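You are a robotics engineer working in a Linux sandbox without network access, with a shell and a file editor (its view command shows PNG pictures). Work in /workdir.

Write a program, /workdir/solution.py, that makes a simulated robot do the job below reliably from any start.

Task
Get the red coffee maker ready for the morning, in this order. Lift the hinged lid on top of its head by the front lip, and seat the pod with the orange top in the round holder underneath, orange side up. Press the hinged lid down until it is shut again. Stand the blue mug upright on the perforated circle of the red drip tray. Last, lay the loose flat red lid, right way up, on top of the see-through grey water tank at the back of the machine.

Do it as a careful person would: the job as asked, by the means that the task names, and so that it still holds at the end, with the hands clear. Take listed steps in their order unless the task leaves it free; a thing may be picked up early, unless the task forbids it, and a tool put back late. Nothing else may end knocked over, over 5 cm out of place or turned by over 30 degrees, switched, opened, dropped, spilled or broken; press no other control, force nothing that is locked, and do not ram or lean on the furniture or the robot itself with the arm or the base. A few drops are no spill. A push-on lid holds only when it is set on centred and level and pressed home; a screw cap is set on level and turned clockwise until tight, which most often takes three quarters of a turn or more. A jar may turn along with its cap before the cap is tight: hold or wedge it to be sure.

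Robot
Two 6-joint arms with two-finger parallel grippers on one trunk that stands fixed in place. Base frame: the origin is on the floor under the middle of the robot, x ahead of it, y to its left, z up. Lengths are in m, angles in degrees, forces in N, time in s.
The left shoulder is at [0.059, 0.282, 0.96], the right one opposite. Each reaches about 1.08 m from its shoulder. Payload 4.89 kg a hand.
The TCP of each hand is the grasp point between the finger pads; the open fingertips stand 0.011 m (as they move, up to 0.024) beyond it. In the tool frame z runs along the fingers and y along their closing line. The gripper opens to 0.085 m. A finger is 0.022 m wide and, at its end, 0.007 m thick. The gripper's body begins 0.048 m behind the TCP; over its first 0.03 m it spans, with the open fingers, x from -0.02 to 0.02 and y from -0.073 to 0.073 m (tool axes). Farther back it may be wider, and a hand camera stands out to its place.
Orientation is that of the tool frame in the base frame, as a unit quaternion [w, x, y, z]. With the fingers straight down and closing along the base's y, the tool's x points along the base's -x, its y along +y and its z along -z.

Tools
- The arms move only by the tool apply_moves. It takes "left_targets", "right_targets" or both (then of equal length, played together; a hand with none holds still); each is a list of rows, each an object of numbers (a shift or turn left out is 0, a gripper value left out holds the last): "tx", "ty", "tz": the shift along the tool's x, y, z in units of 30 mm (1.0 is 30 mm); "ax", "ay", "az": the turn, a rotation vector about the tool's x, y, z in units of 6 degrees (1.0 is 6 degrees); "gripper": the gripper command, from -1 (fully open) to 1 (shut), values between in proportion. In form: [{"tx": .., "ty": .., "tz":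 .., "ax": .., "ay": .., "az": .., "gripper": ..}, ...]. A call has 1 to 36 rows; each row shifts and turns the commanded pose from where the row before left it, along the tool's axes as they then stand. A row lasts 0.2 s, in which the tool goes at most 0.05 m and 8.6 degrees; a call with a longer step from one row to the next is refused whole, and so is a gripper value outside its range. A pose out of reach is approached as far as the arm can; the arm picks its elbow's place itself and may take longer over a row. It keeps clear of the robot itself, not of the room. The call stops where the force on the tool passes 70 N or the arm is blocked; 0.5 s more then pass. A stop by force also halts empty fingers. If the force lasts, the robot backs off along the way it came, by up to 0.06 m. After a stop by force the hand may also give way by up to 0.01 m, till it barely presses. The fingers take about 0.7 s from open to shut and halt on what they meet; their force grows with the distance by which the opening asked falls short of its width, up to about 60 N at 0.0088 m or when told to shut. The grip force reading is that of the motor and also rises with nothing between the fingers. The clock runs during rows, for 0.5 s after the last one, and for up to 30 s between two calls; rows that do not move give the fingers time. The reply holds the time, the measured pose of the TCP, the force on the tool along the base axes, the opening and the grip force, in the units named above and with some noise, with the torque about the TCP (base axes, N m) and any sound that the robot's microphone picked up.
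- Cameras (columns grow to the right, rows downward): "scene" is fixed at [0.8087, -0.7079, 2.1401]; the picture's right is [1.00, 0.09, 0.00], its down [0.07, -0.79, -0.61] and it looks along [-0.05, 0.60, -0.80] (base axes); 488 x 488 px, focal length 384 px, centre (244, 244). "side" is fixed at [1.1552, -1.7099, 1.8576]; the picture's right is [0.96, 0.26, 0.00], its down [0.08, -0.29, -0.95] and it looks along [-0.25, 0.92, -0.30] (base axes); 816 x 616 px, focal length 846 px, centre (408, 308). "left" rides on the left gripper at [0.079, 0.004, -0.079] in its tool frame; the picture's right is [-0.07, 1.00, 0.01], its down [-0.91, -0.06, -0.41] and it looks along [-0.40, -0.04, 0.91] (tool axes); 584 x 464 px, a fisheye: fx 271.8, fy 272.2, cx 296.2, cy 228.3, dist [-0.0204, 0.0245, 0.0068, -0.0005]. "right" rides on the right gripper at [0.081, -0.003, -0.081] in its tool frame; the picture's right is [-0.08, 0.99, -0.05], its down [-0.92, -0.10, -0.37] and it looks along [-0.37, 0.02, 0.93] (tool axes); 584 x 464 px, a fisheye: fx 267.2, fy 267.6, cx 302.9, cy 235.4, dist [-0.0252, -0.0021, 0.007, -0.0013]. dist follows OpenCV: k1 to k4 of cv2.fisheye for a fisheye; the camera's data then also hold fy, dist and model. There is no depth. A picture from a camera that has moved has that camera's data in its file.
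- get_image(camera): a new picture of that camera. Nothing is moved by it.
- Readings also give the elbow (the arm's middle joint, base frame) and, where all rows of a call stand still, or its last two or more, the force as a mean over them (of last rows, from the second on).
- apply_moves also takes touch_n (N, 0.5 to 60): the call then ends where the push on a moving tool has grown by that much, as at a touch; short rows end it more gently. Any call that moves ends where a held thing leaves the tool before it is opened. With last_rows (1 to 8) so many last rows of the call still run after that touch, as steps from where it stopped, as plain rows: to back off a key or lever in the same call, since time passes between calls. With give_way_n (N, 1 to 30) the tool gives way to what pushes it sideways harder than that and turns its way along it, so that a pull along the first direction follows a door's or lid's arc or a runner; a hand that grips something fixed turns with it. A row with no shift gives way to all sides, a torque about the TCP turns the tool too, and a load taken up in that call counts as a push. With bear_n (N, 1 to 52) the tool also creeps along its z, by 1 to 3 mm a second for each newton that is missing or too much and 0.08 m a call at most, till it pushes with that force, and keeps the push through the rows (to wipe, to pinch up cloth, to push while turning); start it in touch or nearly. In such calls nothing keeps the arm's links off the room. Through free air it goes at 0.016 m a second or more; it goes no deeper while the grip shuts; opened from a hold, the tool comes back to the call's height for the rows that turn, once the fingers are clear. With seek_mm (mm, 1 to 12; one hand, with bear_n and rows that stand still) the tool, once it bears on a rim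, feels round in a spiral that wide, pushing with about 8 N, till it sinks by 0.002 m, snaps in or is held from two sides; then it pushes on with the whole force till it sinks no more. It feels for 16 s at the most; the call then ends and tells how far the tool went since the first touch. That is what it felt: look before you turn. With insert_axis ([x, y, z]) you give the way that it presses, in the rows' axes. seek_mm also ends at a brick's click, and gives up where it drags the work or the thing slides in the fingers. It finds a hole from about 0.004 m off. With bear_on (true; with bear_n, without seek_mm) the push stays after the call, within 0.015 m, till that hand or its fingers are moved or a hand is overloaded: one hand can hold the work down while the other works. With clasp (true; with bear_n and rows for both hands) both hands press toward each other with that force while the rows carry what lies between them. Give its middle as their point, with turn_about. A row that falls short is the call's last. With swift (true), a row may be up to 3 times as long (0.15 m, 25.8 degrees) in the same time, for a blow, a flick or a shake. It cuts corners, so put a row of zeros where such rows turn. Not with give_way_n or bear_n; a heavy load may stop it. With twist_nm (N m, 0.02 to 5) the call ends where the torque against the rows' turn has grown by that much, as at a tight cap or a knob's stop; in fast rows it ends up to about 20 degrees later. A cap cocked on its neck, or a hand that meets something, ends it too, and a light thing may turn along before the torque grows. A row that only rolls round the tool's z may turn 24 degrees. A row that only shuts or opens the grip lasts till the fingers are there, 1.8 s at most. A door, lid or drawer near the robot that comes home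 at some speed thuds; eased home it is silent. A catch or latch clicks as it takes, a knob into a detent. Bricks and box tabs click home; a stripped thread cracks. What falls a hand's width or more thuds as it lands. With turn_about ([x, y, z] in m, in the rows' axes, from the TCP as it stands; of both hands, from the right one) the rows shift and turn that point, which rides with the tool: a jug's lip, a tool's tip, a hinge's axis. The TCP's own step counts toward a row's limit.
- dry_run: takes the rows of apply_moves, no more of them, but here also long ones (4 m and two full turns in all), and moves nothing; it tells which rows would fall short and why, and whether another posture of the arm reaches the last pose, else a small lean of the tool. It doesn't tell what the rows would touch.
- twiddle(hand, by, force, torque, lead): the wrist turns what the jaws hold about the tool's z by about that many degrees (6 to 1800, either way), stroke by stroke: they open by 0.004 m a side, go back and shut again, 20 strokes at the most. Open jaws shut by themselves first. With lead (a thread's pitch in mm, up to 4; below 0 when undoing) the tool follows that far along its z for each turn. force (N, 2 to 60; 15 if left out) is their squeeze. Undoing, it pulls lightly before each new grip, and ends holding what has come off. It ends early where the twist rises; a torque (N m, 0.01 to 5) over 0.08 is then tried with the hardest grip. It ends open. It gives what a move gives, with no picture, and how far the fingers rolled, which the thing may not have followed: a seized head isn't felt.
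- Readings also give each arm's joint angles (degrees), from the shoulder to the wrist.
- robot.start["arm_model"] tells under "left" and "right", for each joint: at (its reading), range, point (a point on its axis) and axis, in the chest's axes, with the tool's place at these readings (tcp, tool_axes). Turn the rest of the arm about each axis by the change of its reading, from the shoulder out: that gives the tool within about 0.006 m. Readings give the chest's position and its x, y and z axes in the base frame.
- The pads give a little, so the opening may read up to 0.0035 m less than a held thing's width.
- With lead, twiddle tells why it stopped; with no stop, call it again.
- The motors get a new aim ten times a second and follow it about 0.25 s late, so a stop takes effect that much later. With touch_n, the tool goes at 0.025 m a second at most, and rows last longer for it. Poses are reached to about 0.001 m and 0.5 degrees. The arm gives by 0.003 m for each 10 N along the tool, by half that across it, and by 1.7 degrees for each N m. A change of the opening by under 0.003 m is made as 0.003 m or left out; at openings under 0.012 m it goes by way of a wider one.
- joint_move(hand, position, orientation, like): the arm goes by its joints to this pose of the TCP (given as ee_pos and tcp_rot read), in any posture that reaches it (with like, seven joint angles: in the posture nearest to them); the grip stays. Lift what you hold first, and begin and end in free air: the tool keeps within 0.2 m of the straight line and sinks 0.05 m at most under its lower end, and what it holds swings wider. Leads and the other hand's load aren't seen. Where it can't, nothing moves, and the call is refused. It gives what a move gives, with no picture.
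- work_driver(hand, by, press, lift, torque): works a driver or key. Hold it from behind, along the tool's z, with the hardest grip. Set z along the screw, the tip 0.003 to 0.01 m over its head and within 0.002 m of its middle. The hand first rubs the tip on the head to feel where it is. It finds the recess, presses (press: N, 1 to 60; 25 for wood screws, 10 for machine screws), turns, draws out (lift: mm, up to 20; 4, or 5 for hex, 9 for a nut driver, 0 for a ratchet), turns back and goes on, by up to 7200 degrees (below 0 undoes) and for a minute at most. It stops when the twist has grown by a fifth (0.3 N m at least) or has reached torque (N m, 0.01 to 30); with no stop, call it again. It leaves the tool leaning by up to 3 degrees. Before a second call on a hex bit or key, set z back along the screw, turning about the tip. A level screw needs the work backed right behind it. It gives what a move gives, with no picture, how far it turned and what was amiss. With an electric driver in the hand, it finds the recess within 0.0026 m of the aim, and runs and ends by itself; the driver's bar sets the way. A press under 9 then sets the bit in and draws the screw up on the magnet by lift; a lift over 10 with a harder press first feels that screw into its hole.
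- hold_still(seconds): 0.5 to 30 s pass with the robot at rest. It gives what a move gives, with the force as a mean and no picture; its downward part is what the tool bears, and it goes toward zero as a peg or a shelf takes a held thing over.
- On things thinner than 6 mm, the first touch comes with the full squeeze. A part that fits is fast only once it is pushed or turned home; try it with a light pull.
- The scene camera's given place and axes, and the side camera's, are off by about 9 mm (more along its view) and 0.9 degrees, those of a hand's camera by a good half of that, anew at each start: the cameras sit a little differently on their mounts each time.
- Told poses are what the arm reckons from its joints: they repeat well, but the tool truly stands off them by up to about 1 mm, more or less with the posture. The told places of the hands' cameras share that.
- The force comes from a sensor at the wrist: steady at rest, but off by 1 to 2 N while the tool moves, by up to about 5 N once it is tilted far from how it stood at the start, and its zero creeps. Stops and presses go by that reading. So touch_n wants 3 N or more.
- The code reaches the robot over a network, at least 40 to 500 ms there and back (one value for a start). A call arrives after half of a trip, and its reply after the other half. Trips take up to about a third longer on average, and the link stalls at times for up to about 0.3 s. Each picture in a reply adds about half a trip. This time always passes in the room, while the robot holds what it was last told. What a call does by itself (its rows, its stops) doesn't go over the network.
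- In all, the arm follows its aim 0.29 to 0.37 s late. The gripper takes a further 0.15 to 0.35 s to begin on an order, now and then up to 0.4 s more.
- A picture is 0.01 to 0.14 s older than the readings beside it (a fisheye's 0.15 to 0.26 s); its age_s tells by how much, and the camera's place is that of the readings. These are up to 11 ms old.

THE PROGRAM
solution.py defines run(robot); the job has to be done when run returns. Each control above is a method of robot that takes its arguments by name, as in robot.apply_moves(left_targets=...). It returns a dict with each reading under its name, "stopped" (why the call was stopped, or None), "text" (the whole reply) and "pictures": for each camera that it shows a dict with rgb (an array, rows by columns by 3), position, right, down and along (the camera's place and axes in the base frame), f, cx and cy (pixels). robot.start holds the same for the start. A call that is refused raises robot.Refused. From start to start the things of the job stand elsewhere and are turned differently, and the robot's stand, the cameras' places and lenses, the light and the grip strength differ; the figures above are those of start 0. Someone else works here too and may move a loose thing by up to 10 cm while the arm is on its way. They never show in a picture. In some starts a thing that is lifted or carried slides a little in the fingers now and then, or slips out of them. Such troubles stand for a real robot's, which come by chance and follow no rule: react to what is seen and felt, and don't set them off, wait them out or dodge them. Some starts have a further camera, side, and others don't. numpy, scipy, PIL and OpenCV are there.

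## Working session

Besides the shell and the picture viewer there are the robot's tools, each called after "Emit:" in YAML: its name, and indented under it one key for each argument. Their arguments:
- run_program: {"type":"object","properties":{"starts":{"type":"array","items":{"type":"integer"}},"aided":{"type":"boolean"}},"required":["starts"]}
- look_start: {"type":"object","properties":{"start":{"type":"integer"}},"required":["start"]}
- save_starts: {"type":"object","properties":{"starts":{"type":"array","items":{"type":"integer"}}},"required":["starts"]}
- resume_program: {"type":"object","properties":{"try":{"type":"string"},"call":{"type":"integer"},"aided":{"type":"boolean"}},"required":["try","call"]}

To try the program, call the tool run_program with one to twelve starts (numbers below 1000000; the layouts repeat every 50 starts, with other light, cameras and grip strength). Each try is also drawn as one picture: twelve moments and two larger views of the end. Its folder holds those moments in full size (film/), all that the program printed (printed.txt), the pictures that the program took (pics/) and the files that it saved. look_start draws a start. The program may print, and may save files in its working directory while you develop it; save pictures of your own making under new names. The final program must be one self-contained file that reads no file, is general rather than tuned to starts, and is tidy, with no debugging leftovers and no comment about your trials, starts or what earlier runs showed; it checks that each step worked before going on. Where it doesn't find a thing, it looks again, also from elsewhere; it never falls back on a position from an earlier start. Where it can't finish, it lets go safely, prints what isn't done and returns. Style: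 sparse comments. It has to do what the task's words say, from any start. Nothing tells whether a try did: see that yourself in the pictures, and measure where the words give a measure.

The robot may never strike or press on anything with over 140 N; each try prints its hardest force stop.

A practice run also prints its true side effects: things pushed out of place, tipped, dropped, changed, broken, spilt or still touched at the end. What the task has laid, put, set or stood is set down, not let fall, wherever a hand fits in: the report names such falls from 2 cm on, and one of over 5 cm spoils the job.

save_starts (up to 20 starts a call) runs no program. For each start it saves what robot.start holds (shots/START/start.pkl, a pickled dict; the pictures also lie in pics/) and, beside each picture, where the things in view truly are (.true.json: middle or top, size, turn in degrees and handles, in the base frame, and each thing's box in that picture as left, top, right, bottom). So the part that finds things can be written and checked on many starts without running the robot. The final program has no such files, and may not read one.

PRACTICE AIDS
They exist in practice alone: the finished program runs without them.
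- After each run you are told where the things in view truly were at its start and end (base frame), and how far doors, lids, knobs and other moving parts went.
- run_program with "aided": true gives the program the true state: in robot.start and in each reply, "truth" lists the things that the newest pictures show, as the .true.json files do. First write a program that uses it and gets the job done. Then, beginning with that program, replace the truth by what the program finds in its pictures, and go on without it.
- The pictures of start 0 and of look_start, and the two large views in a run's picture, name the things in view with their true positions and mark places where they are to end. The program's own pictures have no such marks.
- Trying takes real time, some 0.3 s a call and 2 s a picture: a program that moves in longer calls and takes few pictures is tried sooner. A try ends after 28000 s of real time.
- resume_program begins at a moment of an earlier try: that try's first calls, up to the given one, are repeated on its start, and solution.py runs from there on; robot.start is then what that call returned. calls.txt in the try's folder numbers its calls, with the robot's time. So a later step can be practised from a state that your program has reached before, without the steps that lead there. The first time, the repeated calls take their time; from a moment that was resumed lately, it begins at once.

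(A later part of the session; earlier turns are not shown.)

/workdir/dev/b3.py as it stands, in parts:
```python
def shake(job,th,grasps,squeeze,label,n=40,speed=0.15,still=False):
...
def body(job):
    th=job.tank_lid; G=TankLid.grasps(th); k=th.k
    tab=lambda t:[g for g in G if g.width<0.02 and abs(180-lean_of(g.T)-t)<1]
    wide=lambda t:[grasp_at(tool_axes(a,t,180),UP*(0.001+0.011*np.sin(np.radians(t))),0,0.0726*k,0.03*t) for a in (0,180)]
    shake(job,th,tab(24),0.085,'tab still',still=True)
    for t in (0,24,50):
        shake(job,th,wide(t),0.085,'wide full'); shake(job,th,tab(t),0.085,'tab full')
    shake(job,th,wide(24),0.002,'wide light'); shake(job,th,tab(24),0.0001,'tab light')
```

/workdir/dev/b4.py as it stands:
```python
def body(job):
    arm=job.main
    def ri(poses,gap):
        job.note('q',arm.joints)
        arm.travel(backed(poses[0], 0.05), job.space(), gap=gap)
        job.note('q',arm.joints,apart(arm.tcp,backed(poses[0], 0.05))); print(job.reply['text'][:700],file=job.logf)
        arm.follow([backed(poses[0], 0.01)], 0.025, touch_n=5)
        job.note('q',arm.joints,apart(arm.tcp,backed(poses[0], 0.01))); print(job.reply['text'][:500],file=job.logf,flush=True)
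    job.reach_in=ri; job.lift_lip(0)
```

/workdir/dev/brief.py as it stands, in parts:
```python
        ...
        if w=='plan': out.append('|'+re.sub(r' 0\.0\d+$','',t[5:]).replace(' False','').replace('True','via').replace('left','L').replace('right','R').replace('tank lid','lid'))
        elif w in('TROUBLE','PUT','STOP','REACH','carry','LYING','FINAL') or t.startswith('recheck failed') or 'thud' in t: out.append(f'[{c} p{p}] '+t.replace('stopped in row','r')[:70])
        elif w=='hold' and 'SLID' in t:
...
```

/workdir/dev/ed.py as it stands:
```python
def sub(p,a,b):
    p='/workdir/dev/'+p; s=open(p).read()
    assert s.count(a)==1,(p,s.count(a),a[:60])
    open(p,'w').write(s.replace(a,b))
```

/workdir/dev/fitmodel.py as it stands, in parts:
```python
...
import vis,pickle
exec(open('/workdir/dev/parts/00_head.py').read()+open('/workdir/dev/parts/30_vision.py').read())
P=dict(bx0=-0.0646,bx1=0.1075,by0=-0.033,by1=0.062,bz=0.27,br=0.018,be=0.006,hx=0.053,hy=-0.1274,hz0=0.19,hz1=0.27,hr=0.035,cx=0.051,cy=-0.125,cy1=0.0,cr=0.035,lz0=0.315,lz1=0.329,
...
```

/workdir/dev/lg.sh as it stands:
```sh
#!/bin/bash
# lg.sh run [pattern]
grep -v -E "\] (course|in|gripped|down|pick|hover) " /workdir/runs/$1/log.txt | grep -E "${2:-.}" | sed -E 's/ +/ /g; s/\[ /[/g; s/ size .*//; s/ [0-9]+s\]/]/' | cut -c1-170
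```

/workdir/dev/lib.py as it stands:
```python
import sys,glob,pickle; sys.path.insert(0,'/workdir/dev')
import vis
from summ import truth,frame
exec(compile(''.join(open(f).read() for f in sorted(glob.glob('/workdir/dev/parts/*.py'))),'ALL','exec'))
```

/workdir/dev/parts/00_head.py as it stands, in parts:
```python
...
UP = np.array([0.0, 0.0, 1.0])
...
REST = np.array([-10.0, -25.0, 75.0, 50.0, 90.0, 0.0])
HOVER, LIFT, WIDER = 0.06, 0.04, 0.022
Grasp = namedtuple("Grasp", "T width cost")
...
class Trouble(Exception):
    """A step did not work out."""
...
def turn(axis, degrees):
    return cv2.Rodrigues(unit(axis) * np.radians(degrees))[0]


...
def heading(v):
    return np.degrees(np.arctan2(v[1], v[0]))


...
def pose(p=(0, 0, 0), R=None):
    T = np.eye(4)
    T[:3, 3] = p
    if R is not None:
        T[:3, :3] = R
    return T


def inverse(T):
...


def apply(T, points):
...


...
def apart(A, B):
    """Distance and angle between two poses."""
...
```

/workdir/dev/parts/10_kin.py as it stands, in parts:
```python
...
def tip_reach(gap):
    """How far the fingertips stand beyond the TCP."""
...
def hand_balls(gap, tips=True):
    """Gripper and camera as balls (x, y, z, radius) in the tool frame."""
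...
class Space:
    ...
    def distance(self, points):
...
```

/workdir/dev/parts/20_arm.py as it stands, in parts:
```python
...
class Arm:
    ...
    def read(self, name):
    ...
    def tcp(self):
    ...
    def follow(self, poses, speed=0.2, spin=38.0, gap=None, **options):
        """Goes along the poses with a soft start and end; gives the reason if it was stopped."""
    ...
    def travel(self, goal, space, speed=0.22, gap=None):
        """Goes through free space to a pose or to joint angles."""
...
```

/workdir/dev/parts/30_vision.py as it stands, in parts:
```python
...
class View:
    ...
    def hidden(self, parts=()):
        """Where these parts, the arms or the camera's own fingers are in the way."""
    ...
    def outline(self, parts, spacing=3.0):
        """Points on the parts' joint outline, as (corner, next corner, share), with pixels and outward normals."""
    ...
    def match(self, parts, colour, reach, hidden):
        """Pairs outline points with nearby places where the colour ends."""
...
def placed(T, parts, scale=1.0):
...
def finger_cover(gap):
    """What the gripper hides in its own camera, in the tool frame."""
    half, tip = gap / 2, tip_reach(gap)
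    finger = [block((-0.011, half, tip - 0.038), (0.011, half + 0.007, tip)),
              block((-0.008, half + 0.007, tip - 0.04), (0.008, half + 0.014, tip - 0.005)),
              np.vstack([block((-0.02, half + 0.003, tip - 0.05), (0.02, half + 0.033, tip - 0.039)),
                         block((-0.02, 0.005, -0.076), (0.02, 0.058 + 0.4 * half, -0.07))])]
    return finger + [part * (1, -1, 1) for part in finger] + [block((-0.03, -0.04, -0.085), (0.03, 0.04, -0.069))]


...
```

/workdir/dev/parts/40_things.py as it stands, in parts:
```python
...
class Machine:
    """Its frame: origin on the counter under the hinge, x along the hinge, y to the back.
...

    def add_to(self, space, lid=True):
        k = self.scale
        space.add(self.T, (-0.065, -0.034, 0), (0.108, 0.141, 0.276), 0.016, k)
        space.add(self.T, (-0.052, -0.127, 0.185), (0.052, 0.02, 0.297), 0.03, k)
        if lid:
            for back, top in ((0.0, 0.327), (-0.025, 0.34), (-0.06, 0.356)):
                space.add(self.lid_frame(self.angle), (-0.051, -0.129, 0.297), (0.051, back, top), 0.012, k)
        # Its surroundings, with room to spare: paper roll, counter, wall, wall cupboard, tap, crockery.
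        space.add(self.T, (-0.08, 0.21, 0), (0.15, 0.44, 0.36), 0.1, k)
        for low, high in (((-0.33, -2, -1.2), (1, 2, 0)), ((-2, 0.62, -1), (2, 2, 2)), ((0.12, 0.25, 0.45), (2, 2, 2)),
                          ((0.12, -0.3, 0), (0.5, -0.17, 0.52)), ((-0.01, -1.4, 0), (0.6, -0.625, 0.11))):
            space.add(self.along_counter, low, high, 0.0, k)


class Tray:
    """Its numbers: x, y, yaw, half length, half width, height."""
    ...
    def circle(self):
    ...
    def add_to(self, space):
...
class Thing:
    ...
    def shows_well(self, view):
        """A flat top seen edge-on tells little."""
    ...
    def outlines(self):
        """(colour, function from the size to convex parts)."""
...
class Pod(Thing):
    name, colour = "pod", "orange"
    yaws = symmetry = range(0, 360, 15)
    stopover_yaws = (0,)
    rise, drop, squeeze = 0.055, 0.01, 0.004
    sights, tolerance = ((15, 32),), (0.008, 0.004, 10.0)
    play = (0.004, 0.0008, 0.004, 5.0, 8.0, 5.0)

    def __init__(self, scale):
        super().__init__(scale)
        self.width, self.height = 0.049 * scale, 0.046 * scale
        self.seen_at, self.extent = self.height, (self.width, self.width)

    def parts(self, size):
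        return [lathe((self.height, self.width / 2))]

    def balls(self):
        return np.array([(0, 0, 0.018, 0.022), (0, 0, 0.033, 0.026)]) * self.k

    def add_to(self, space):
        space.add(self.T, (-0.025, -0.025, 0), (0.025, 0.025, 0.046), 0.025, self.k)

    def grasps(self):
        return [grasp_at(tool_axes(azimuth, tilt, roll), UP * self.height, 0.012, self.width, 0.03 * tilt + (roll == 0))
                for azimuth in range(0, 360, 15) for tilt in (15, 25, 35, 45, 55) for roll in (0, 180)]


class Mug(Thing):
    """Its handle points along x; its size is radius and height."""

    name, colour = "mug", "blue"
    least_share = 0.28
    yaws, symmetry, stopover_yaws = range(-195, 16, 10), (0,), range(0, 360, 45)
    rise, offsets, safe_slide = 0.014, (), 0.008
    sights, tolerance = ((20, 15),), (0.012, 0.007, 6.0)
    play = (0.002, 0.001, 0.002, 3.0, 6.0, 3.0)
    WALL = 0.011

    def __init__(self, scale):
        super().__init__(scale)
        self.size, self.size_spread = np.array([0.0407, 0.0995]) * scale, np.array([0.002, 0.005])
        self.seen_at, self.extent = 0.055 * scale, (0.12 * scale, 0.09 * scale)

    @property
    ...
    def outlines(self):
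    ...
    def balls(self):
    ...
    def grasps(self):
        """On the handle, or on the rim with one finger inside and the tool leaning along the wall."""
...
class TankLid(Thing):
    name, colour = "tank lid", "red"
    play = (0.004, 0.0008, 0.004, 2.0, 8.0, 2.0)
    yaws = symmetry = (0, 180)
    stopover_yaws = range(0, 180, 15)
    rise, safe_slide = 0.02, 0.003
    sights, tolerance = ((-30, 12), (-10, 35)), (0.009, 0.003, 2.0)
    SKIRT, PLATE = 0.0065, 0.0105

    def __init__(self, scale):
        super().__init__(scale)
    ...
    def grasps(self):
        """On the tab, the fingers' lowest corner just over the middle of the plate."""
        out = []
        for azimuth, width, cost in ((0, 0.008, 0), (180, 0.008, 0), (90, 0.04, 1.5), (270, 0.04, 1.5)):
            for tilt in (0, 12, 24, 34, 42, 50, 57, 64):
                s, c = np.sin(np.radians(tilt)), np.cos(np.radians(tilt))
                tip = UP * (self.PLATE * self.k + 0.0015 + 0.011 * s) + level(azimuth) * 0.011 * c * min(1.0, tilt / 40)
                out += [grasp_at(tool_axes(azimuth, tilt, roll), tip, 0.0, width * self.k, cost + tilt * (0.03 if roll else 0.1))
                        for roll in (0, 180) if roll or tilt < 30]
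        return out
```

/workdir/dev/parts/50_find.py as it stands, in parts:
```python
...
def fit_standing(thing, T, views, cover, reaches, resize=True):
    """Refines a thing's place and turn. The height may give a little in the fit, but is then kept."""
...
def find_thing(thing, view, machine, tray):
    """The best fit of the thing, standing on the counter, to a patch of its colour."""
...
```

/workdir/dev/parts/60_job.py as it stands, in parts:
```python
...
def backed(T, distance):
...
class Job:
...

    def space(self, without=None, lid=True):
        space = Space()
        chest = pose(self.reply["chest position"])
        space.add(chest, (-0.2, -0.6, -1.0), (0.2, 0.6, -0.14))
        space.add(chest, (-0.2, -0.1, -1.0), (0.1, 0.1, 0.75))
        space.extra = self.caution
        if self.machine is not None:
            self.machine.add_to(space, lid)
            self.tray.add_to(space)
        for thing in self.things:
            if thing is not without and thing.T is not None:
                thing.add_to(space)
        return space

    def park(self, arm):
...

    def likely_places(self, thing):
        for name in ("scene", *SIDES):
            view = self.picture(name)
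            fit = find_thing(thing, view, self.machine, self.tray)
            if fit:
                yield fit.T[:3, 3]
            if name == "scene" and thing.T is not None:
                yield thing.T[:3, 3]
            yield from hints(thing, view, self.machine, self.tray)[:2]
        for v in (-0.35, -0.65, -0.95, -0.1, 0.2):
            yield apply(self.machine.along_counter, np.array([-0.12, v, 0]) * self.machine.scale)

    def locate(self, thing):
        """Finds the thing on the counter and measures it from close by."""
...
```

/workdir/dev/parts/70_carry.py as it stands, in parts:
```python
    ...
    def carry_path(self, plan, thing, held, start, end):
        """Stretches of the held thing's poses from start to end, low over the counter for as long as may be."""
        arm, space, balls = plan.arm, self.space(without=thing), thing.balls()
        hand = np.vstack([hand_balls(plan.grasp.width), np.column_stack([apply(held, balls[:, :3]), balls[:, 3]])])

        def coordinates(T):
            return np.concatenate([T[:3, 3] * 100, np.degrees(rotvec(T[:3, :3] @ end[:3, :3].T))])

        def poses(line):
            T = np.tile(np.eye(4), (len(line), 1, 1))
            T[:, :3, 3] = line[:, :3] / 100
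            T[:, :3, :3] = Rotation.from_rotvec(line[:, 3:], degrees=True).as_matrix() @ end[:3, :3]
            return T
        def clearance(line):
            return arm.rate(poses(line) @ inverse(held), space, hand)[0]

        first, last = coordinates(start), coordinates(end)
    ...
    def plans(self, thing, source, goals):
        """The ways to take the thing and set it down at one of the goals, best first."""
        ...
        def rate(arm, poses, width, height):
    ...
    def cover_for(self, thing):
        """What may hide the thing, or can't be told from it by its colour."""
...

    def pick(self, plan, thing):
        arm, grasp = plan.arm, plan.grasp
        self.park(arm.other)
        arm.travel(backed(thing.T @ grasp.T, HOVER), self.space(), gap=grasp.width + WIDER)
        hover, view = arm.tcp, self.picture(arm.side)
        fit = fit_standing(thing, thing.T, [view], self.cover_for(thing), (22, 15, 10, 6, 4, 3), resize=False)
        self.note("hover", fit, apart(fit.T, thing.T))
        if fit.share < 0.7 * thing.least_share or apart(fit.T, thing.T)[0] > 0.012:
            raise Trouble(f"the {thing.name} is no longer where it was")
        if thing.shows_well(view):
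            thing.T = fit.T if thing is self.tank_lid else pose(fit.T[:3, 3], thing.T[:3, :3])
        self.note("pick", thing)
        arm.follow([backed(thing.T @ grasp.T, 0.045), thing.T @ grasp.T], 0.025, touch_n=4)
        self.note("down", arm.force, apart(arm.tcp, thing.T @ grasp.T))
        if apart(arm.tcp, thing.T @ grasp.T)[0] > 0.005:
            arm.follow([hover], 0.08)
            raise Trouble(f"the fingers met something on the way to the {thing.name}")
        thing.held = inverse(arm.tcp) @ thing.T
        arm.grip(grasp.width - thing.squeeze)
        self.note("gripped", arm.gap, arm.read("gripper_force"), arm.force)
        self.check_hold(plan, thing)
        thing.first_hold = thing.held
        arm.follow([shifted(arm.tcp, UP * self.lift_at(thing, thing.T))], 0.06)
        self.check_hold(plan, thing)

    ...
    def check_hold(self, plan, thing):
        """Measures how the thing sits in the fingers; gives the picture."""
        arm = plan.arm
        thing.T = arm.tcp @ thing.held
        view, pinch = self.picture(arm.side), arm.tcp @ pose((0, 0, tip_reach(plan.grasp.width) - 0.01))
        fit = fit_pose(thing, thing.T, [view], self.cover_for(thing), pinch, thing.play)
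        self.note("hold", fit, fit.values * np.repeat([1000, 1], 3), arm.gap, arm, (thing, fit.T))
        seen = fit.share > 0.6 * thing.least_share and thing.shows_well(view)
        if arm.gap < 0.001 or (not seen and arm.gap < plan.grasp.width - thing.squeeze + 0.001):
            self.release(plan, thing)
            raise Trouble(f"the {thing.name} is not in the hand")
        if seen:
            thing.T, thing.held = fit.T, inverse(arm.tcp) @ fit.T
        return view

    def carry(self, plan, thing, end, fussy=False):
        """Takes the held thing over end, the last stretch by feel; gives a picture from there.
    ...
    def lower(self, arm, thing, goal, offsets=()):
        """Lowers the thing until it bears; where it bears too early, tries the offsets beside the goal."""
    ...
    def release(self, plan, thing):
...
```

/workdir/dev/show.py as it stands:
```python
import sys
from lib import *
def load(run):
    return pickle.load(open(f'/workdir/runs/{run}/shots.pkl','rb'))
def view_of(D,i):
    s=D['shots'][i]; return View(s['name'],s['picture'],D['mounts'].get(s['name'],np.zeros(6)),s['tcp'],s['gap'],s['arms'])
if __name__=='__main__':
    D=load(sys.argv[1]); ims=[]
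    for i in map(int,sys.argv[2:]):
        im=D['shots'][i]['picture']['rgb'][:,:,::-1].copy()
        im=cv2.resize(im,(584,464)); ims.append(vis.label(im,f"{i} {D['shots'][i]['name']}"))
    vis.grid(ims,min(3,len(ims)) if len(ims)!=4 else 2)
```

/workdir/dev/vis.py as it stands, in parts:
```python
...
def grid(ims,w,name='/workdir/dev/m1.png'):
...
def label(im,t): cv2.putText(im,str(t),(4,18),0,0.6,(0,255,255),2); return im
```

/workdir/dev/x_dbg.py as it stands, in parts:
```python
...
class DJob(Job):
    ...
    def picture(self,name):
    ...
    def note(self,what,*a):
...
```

Emit:
resume_program:
  try: "025_start7"
  call: 115
  aided: true

```text
start 7: the program ran to its end; ended at 1640 s after 697 calls; force stops 0; side effects: none; picture: runs/028_start7/film.png
truly, at the start (base frame, m): coffee maker lid middle [0.835, 0.196, 1.099], turned to -0.0 degrees (shut 0.0, open 80.0); mild coffee pod middle [0.724, 0.017, 0.827], turned 120.0 degrees; mug middle [0.714, -0.435, 0.848], turned -123.0 degrees; drip tray top [0.817, 0.154, 0.836], turned -43.0 degrees; water tank lid middle [0.856, -0.102, 0.816], turned -22.0 degrees; coffee maker water tank middle [0.915, 0.321, 0.956], turned 155.0 degrees
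truly, at the end (base frame, m): coffee maker lid middle [0.834, 0.196, 1.099], turned to 0.4 degrees (shut 0.0, open 80.0); pod holder top [0.827, 0.181, 1.041], turned -25.0 degrees; mug middle [0.814, 0.138, 0.879], turned -100.0 degrees; drip tray top [0.817, 0.154, 0.836], turned -43.0 degrees; water tank lid middle [0.717, -0.098, 0.816], turned -34.0 degrees; coffee maker water tank middle [0.915, 0.321, 0.956], turned 155.0 degrees; coffee maker drip tray middle [0.829, 0.139, 0.821], turned -43.0 degrees; coffee maker power button middle [0.908, 0.186, 0.89], slid to -0.0 (shut 0.0, open 0.002); six ounce brew button middle [0.908, 0.186, 0.924], slid to -0.0 (shut 0.0, open 0.002); eight ounce brew button middle [0.908, 0.186, 0.954], slid to -0.0 (shut 0.0, open 0.002); tap lever middle [1.019, 0.07, 0.861], turned to 0.0 degrees (shut 0.0, open 55.0); pod coffee maker middle [0.878, 0.243, 0.941], turned -25.0 degrees; mug middle [0.907, -0.39, 0.849], turned 150.0 degrees
truly, parts that move: coffee maker lid turns from 0 (shut) to 80 (open) degrees: -0 at the start, -0 to 0.4 on the way, 0.4 at the end; tap lever turns from 0 (shut) to 55 (open) degrees: 0 at the start, 0 to 0 on the way, 0 at the end; eight ounce brew button slides from 0 (shut) to 2 (open) mm: -0 at the start, -0 to -0 on the way, -0 at the end; six ounce brew button slides from 0 (shut) to 2 (open) mm: -0 at the start, -0 to -0 on the way, -0 at the end; coffee maker power button slides from 0 (shut) to 2 (open) mm: -0 at the start, -0 to -0 on the way, -0 at the end; tap spout turns from 0 (shut) to -60 (open) degrees: 0 at the start, 0 to 0 on the way, 0 at the end; drying rack link turns from 0 (shut) to 85 (open) degrees: 0 at the start, 0 to 0 on the way, 0 at the end; drying rack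 link turns from 0 (shut) to 85 (open) degrees: 0 at the start, 0 to 0 on the way, 0 at the end
```

```bash
cd /workdir; dev/lg.sh 028_start7 RES
```

```text
[70 p11] RES tab still t24 55.7 0.0076 n=40 T
[143 p25] RES wide full t0 55.7 0.0668 n=40 7:56 T
[214 p38] RES tab full t0 55.8 0.0076 n=40 34:41 T
[290 p52] RES wide full t24 54.7 0.0668 n=40 23:5
[374 p71] RES tab full t24 55.5 0.0076 n=40 1:40 T 4:40 T 18:4
[491 p104] RES wide full t50 55.5 0.0668 n=40 1:42 T 2:91 T 18:4 33:5 39:84 T
[562 p117] RES tab full t50 56.3 0.0076 n=40 23:3 39:79 T
[638 p131] RES wide light t24 16.1 0.0668 n=40 9:4
[696 p138] RES tab light t24 1.2 0.0076 n=40 
```

```bash
cd /workdir/dev; ./lg.sh 025_start7 "plan pod"; python3 - <<'EOF'
s=open('b3.py').read()
s=s[:s.index("    shake(job,th,tab(24),0.085,'tab still'")]+'''    shake(job,th,tab(24),0.0001,'tab light',n=100)
    th.grasps=lambda:tab(24); th.squeeze=0.085; job.locate(th); m=job.machine
    def away(th,u,v):
        plan=job.plans(th,th.T,[pose(apply(m.along_counter,np.array([u,v,0])*m.scale),th.T[:3,:3])])[0]; job.pick(plan,th); job.carry(plan,th,plan.goal); job.lower(plan.arm,th,plan.goal); job.release(plan,th)
    away(th,0.1,-0.47)
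    shake(job,job.pod,job.pod.grasps(),0.004,'pod',n=80)
    job.locate(job.pod); away(job.pod,-0.22,-0.15)
    shake(job,job.mug,job.mug.grasps(),0.085,'mug',n=80)
'''
open('b4.py','w').write(s)
EOF
python3 mkexp.py 025_start7 13 b4.py
```

```text
[34 p13] plan pod 1.8 left False 15.0 0.0446
```

Emit:
resume_program:
  try: "025_start7"
  call: 34
  aided: true

```text
start 7: the program ran to its end; ended at 748 s after 309 calls; force stops 0; side effects: pod tipped; picture: runs/029_start7/film.png
truly, at the start (base frame, m): coffee maker lid middle [0.835, 0.196, 1.099], turned to -0.0 degrees (shut 0.0, open 80.0); mild coffee pod middle [0.724, 0.017, 0.827], turned 120.0 degrees; mug middle [0.714, -0.435, 0.848], turned -123.0 degrees; drip tray top [0.817, 0.154, 0.836], turned -43.0 degrees; water tank lid middle [0.856, -0.102, 0.816], turned -22.0 degrees; coffee maker water tank middle [0.915, 0.321, 0.956], turned 155.0 degrees
truly, at the end (base frame, m): coffee maker lid middle [0.86, 0.251, 1.135], turned to 75.9 degrees (shut 0.0, open 80.0); mild coffee pod middle [0.802, -0.088, 0.825], turned 90.0 degrees; pod holder top [0.827, 0.181, 1.041], turned -25.0 degrees; mug middle [0.714, -0.435, 0.848], turned -123.0 degrees; drip tray top [0.817, 0.154, 0.836], turned -43.0 degrees; water tank lid middle [0.95, -0.183, 0.816], turned -21.0 degrees; coffee maker water tank middle [0.915, 0.321, 0.956], turned 155.0 degrees; pod coffee maker middle [0.878, 0.243, 0.941], turned -25.0 degrees; coffee maker plug middle [0.939, 0.382, 0.819], turned 27.0 degrees; eight ounce brew button middle [0.908, 0.186, 0.954], slid to -0.0 (shut 0.0, open 0.002); six ounce brew button middle [0.908, 0.186, 0.924], slid to -0.0 (shut 0.0, open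 0.002); coffee maker power button middle [0.908, 0.186, 0.89], slid to -0.0 (shut 0.0, open 0.002); coffee maker cord middle [0.984, 0.388, 0.822]; paper towel roll middle [1.053, 0.478, 0.956], turned 36.0 degrees; coffee maker drip tray middle [0.829, 0.139, 0.821], turned -43.0 degrees; paper towel stand middle [1.05, 0.476, 0.961], turned 36.0 degrees
truly, parts that move: coffee maker lid turns from 0 (shut) to 80 (open) degrees: -0 at the start, -0 to 75.9 on the way, 75.9 at the end; eight ounce brew button slides from 0 (shut) to 2 (open) mm: -0 at the start, -0 to -0 on the way, -0 at the end; six ounce brew button slides from 0 (shut) to 2 (open) mm: -0 at the start, -0 to -0 on the way, -0 at the end; coffee maker power button slides from 0 (shut) to 2 (open) mm: -0 at the start, -0 to -0 on the way, -0 at the end; tap spout turns from 0 (shut) to -60 (open) degrees: 0 at the start, 0 to 0 on the way, 0 at the end; tap lever turns from 0 (shut) to 55 (open) degrees: 0 at the start, 0 to 0 on the way, 0 at the end; drying rack link turns from 0 (shut) to 85 (open) degrees: 0 at the start, 0 to 0 on the way, 0 at the end; drying rack link turns from 0 (shut) to 85 (open) degrees: -0 at the start, -0 to -0 on the way, -0 at the end
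Traceback (most recent call last):
  File "solution.py", line 1838, in run
    try: body(job)
         ~~~~^^^^^
  File "solution.py", line 1824, in body
    job.locate(job.pod); away(job.pod,-0.22,-0.15)
    ~~~~~~~~~~^^^^^^^^^
  File "solution.py", line 1327, in locate
    raise Trouble(f"the {thing.name} is nowhere to be seen")
<run_path>.Trouble: the pod is nowhere to be seen
```

```bash
cd /workdir; dev/lg.sh 029_start7 RES
```

```text
[131 p11] RES tab light t24 4.1 0.0076 n=100 T
[283 p76] RES pod t15 16.7 0.0437 n=16 12:68 T 16:96 T the pod is n the pod is n the pod is n the pod is n
```

```bash
cd /workdir/dev; cat > v4.py <<'EOF'
import sys
from show import *
ims=[]
class J(Job):
    def __init__(self,s):
        self.machine=Machine(s['machine']); self.tray=Tray(self.machine,s['tray'])
        self.things=self.pod,self.mug,self.tank_lid=[k(self.machine.scale) for k in (Pod,Mug,TankLid)]
        for t,(T,z) in zip(self.things,s['things']): t.T=T; t.size=z
if __name__=='__main__':
  for a in sys.argv[1:]:
    if '_' in a: D=load(a); continue
    if a in 'pmt': w='pmt'.index(a); continue
    i=int(a); v=view_of(D,i); j=J(D['shots'][i]); th=j.things[w]
    im=np.clip(v.rgb,0,255).astype(np.uint8)[:,:,::-1].copy(); h=v.hidden(j.cover_for(th)); im[h>0]=im[h>0]*0.6+(0,40,0)
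    for col,parts in th.outlines():
        P=placed(th.T,parts(th.size))
        for p in v.outline(P)[3]: cv2.circle(im,tuple(p.astype(int)),1,(255,255,0),-1)
        for p in v.match(P,col,25,h)[3]: cv2.circle(im,tuple(p.astype(int)),1,(0,255,255),-1)
    ims.append(vis.label(im,a))
  vis.grid(ims,min(3,len(ims)) if len(ims)!=4 else 2)
EOF
python3 v4.py 025_start6 t 63 64 116
```

```text
(no output)
```

View /workdir/dev/m1.png

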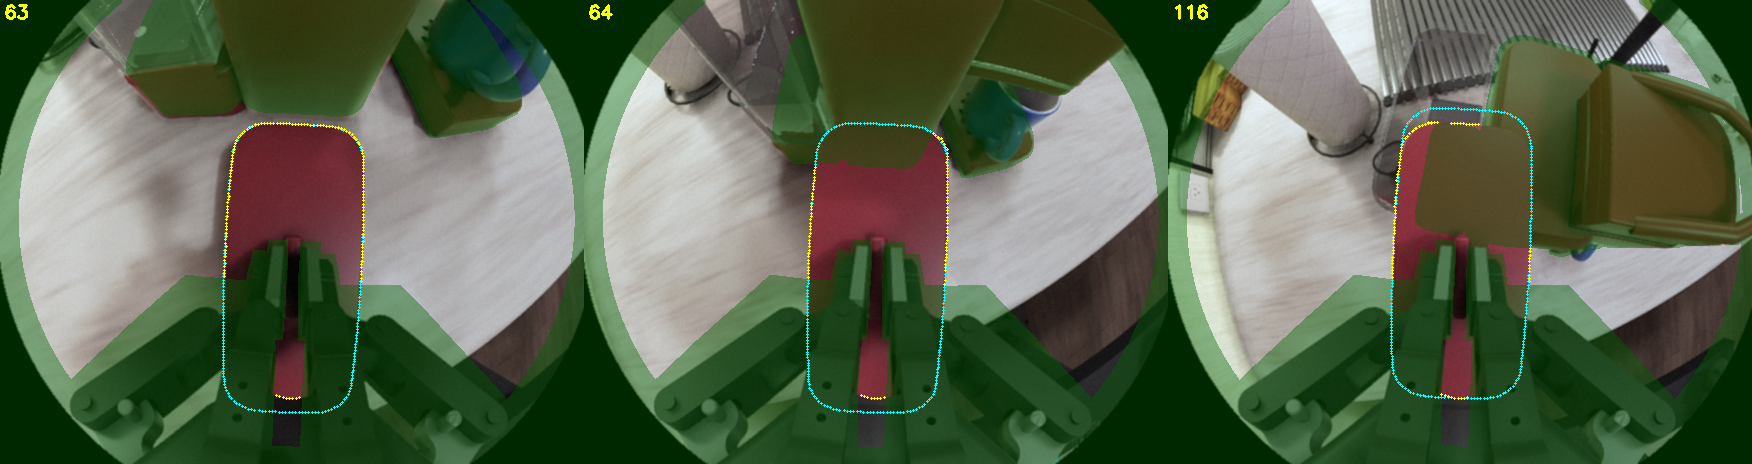

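```bash
cd /workdir/dev; python3 - <<'EOF'
from ed import sub
sub('parts/30_vision.py','(0.03, 0.04, -0.069))]','(0.03, 0.04, -0.052))]')
sub('parts/00_head.py','0.06, 0.04, 0.022','0.06, 0.019, 0.022')
P='parts/40_things.py'
sub(P,'def add_to(self, space, lid=True):','def add_to(self, space, lid, top):')
sub(P,'(1, 2, 0)), ((-2, 0.62','(1, 2, top)), ((-2, 0.62')
sub(P,'play = (0.004, 0.0008, 0.004, 5.0, 8.0, 5.0)','play = (0.002, 0.0008, 0.004, 5.0, 8.0, 5.0)')
sub(P,'play = (0.002, 0.001, 0.002, 3.0, 6.0, 3.0)','play = (0.0015, 0.001, 0.003, 3.0, 6.0, 3.0)')
sub(P,'play = (0.004, 0.0008, 0.004, 2.0, 8.0, 2.0)','play = (0.0012, 0.0008, 0.004, 2.0, 8.0, 2.0)')
sub(P,'self.PLATE * self.k + 0.0015 + 0.011 * s','self.PLATE * self.k + 0.011 * s')
sub(P,"the fingers' lowest corner just over the middle of the plate","the fingers' lowest corner on the middle of the plate")
sub(P,'UP * self.height, 0.012, self.width','UP * self.height, 0.016, self.width')
sub(P,'rise, drop, squeeze = 0.055, 0.01, 0.004','rise, drop, squeeze = 0.055, 0.012, 0.004')
P='parts/60_job.py'
sub(P,'def space(self, without=None, lid=True):','def space(self, without=None, lid=True, top=0.0):\n        """What to keep clear of; top lowers the counter."""')
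sub(P,'self.machine.add_to(space, lid)','self.machine.add_to(space, lid, top)')
sub(P,'''            if name == "scene" and thing.T is not None:
                yield thing.T[:3, 3]
''','''            if name == "scene" and thing.T is not None:
                yield thing.T[:3, 3]
''')
sub(P,'''            fit = find_thing(thing, view, self.machine, self.tray)
            if fit:
                yield''','''            self.notice_moves(view, thing)
            fit = find_thing(thing, view, self.machine, self.tray)
            if fit:
                yield''')
sub(P,'''    def likely_places(''','''    def notice_moves(self, view, but):
        for thing in self.things[self.things.index(but) + 1:]:
            fit = find_thing(thing, view, self.machine, self.tray)
            if fit and (thing.T is None or apart(fit.T, thing.T)[0] > 0.025 and fit.share > 1.4 * thing.least_share):
                self.note("NOTICED", thing.name, fit, (thing, fit.T))
                thing.T = fit.T

    def likely_places(''')
P='parts/70_carry.py'
sub(P,'''        arm, space, balls = plan.arm, self.space(without=thing), thing.balls()
        hand = np.vstack([hand_balls(plan.grasp.width), np.column_stack([apply(held, balls[:, :3]), balls[:, 3]])])
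''','''        arm, hand, balls = plan.arm, hand_balls(plan.grasp.width, tips=False), thing.balls()
        space, roomier = self.space(without=thing), self.space(without=thing, top=-0.03)
''')
sub(P,'''            return arm.rate(poses(line) @ inverse(held), space, hand)[0]
''','''            T = poses(line)
            centres = balls[:, :3] @ T[:, :3, :3].transpose(0, 2, 1) + T[:, None, :3, 3]
            return np.minimum(arm.rate(T @ inverse(held), space, hand)[0], (roomier.distance(centres) - balls[:, 3]).min(1))
''')
s=open(P).read()
i=s.index('    def pick('); j=s.index('        thing.held = inverse(arm.tcp) @ thing.T\n')
s=s[:i]+'''    def still_there(self, arm, thing, within):
        """The thing's pose in a new picture, or None if it is not where it was."""
        view = self.picture(arm.side)
        if not thing.shows_well(view):
            return thing.T
        fit = fit_standing(thing, thing.T, [view], self.cover_for(thing), (22, 15, 10, 6, 4, 3), resize=False)
        self.note("hover", fit, apart(fit.T, thing.T))
        return fit.T if fit.share > 0.6 * thing.least_share and apart(fit.T, thing.T)[0] < within else None

    def pick(self, plan, thing):
        arm, grasp = plan.arm, plan.grasp
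        self.park(arm.other)
        arm.travel(backed(thing.T @ grasp.T, HOVER), self.space(), gap=grasp.width + WIDER)
        hover, seen = arm.tcp, self.still_there(arm, thing, 0.012)
        if seen is None:
            raise Trouble(f"the {thing.name} is no longer where it was")
        thing.T = seen if thing is self.tank_lid else pose(seen[:3, 3], thing.T[:3, :3])
        self.note("pick", thing)
        arm.follow([backed(thing.T @ grasp.T, 0.045), thing.T @ grasp.T], 0.025, touch_n=5)
        self.note("down", arm.force, apart(arm.tcp, thing.T @ grasp.T))
        if apart(arm.tcp, thing.T @ grasp.T)[0] > 0.005 or self.still_there(arm, thing, 0.007) is None:
            arm.follow([hover], 0.08)
            raise Trouble(f"the fingers did not get round the {thing.name}")
'''+s[j:]
open(P,'w').write(s)
sub(P,'''        view, pinch = self.picture(arm.side), arm.tcp @ pose((0, 0, tip_reach(plan.grasp.width) - 0.01))
''','''        view = self.picture(arm.side)
        pinch = pose(apply(arm.tcp, UP * (tip_reach(plan.grasp.width) - 0.01)), turn(UP, heading(arm.tcp[:, 1]) - 90))
''')
EOF
sed -i "s/'LYING','FINAL'/'LYING','FINAL','NOTICED'/" brief.py
python3 t_plan.py pmt > plan3.txt; grep -E "NONE|[5-9]\.[0-9] t|[0-9][0-9]s" plan3.txt; ./build.sh parts/*.py x_dbg.py
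```

```text
0: | NONE | NONE | NONE
1: | NONE | NONE | NONE
2: | NONE | NONE | NONE
3: | NONE | NONE | NONE
4: | NONE | NONE | NONE
5: | NONE | NONE | NONE
6: | NONE | NONE | NONE
7: | NONE | NONE | NONE
8: | NONE | NONE | NONE
9: | NONE | NONE | NONE
10: | NONE | NONE | NONE
11: | NONE | NONE | NONE
12: | NONE | NONE | NONE
13: | NONE | NONE | NONE
14: | NONE | NONE | NONE
15: | NONE | NONE | NONE
16: | NONE | NONE | NONE
17: | NONE | NONE | NONE
18: | NONE | NONE | NONE
19: | NONE | NONE | NONE
20: | NONE | NONE | NONE
21: | NONE | NONE | NONE
22: | NONE | NONE | NONE
23: | NONE | NONE | NONE
24: | NONE | NONE | NONE
25: | NONE | NONE | NONE
26: | NONE | NONE | NONE
27: | NONE | NONE | NONE
28: | NONE | NONE | NONE
29: | NONE | NONE | NONE
30: | NONE | NONE | NONE
31: | NONE | NONE | NONE
32: | NONE | NONE | NONE
33: | NONE | NONE | NONE
34: | NONE | NONE | NONE
35: | NONE | NONE | NONE
36: | NONE | NONE | NONE
37: | NONE | NONE | NONE
38: | NONE | NONE | NONE
39: | NONE | NONE | NONE
40: | NONE | NONE | NONE
41: | NONE | NONE | NONE
42: | NONE | NONE | NONE
43: | NONE | NONE | NONE
44: | NONE | NONE | NONE
45: | NONE | NONE | NONE
46: | NONE | NONE | NONE
47: | NONE | NONE | NONE
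48: | NONE | NONE | NONE
49: | NONE | NONE | NONE
```

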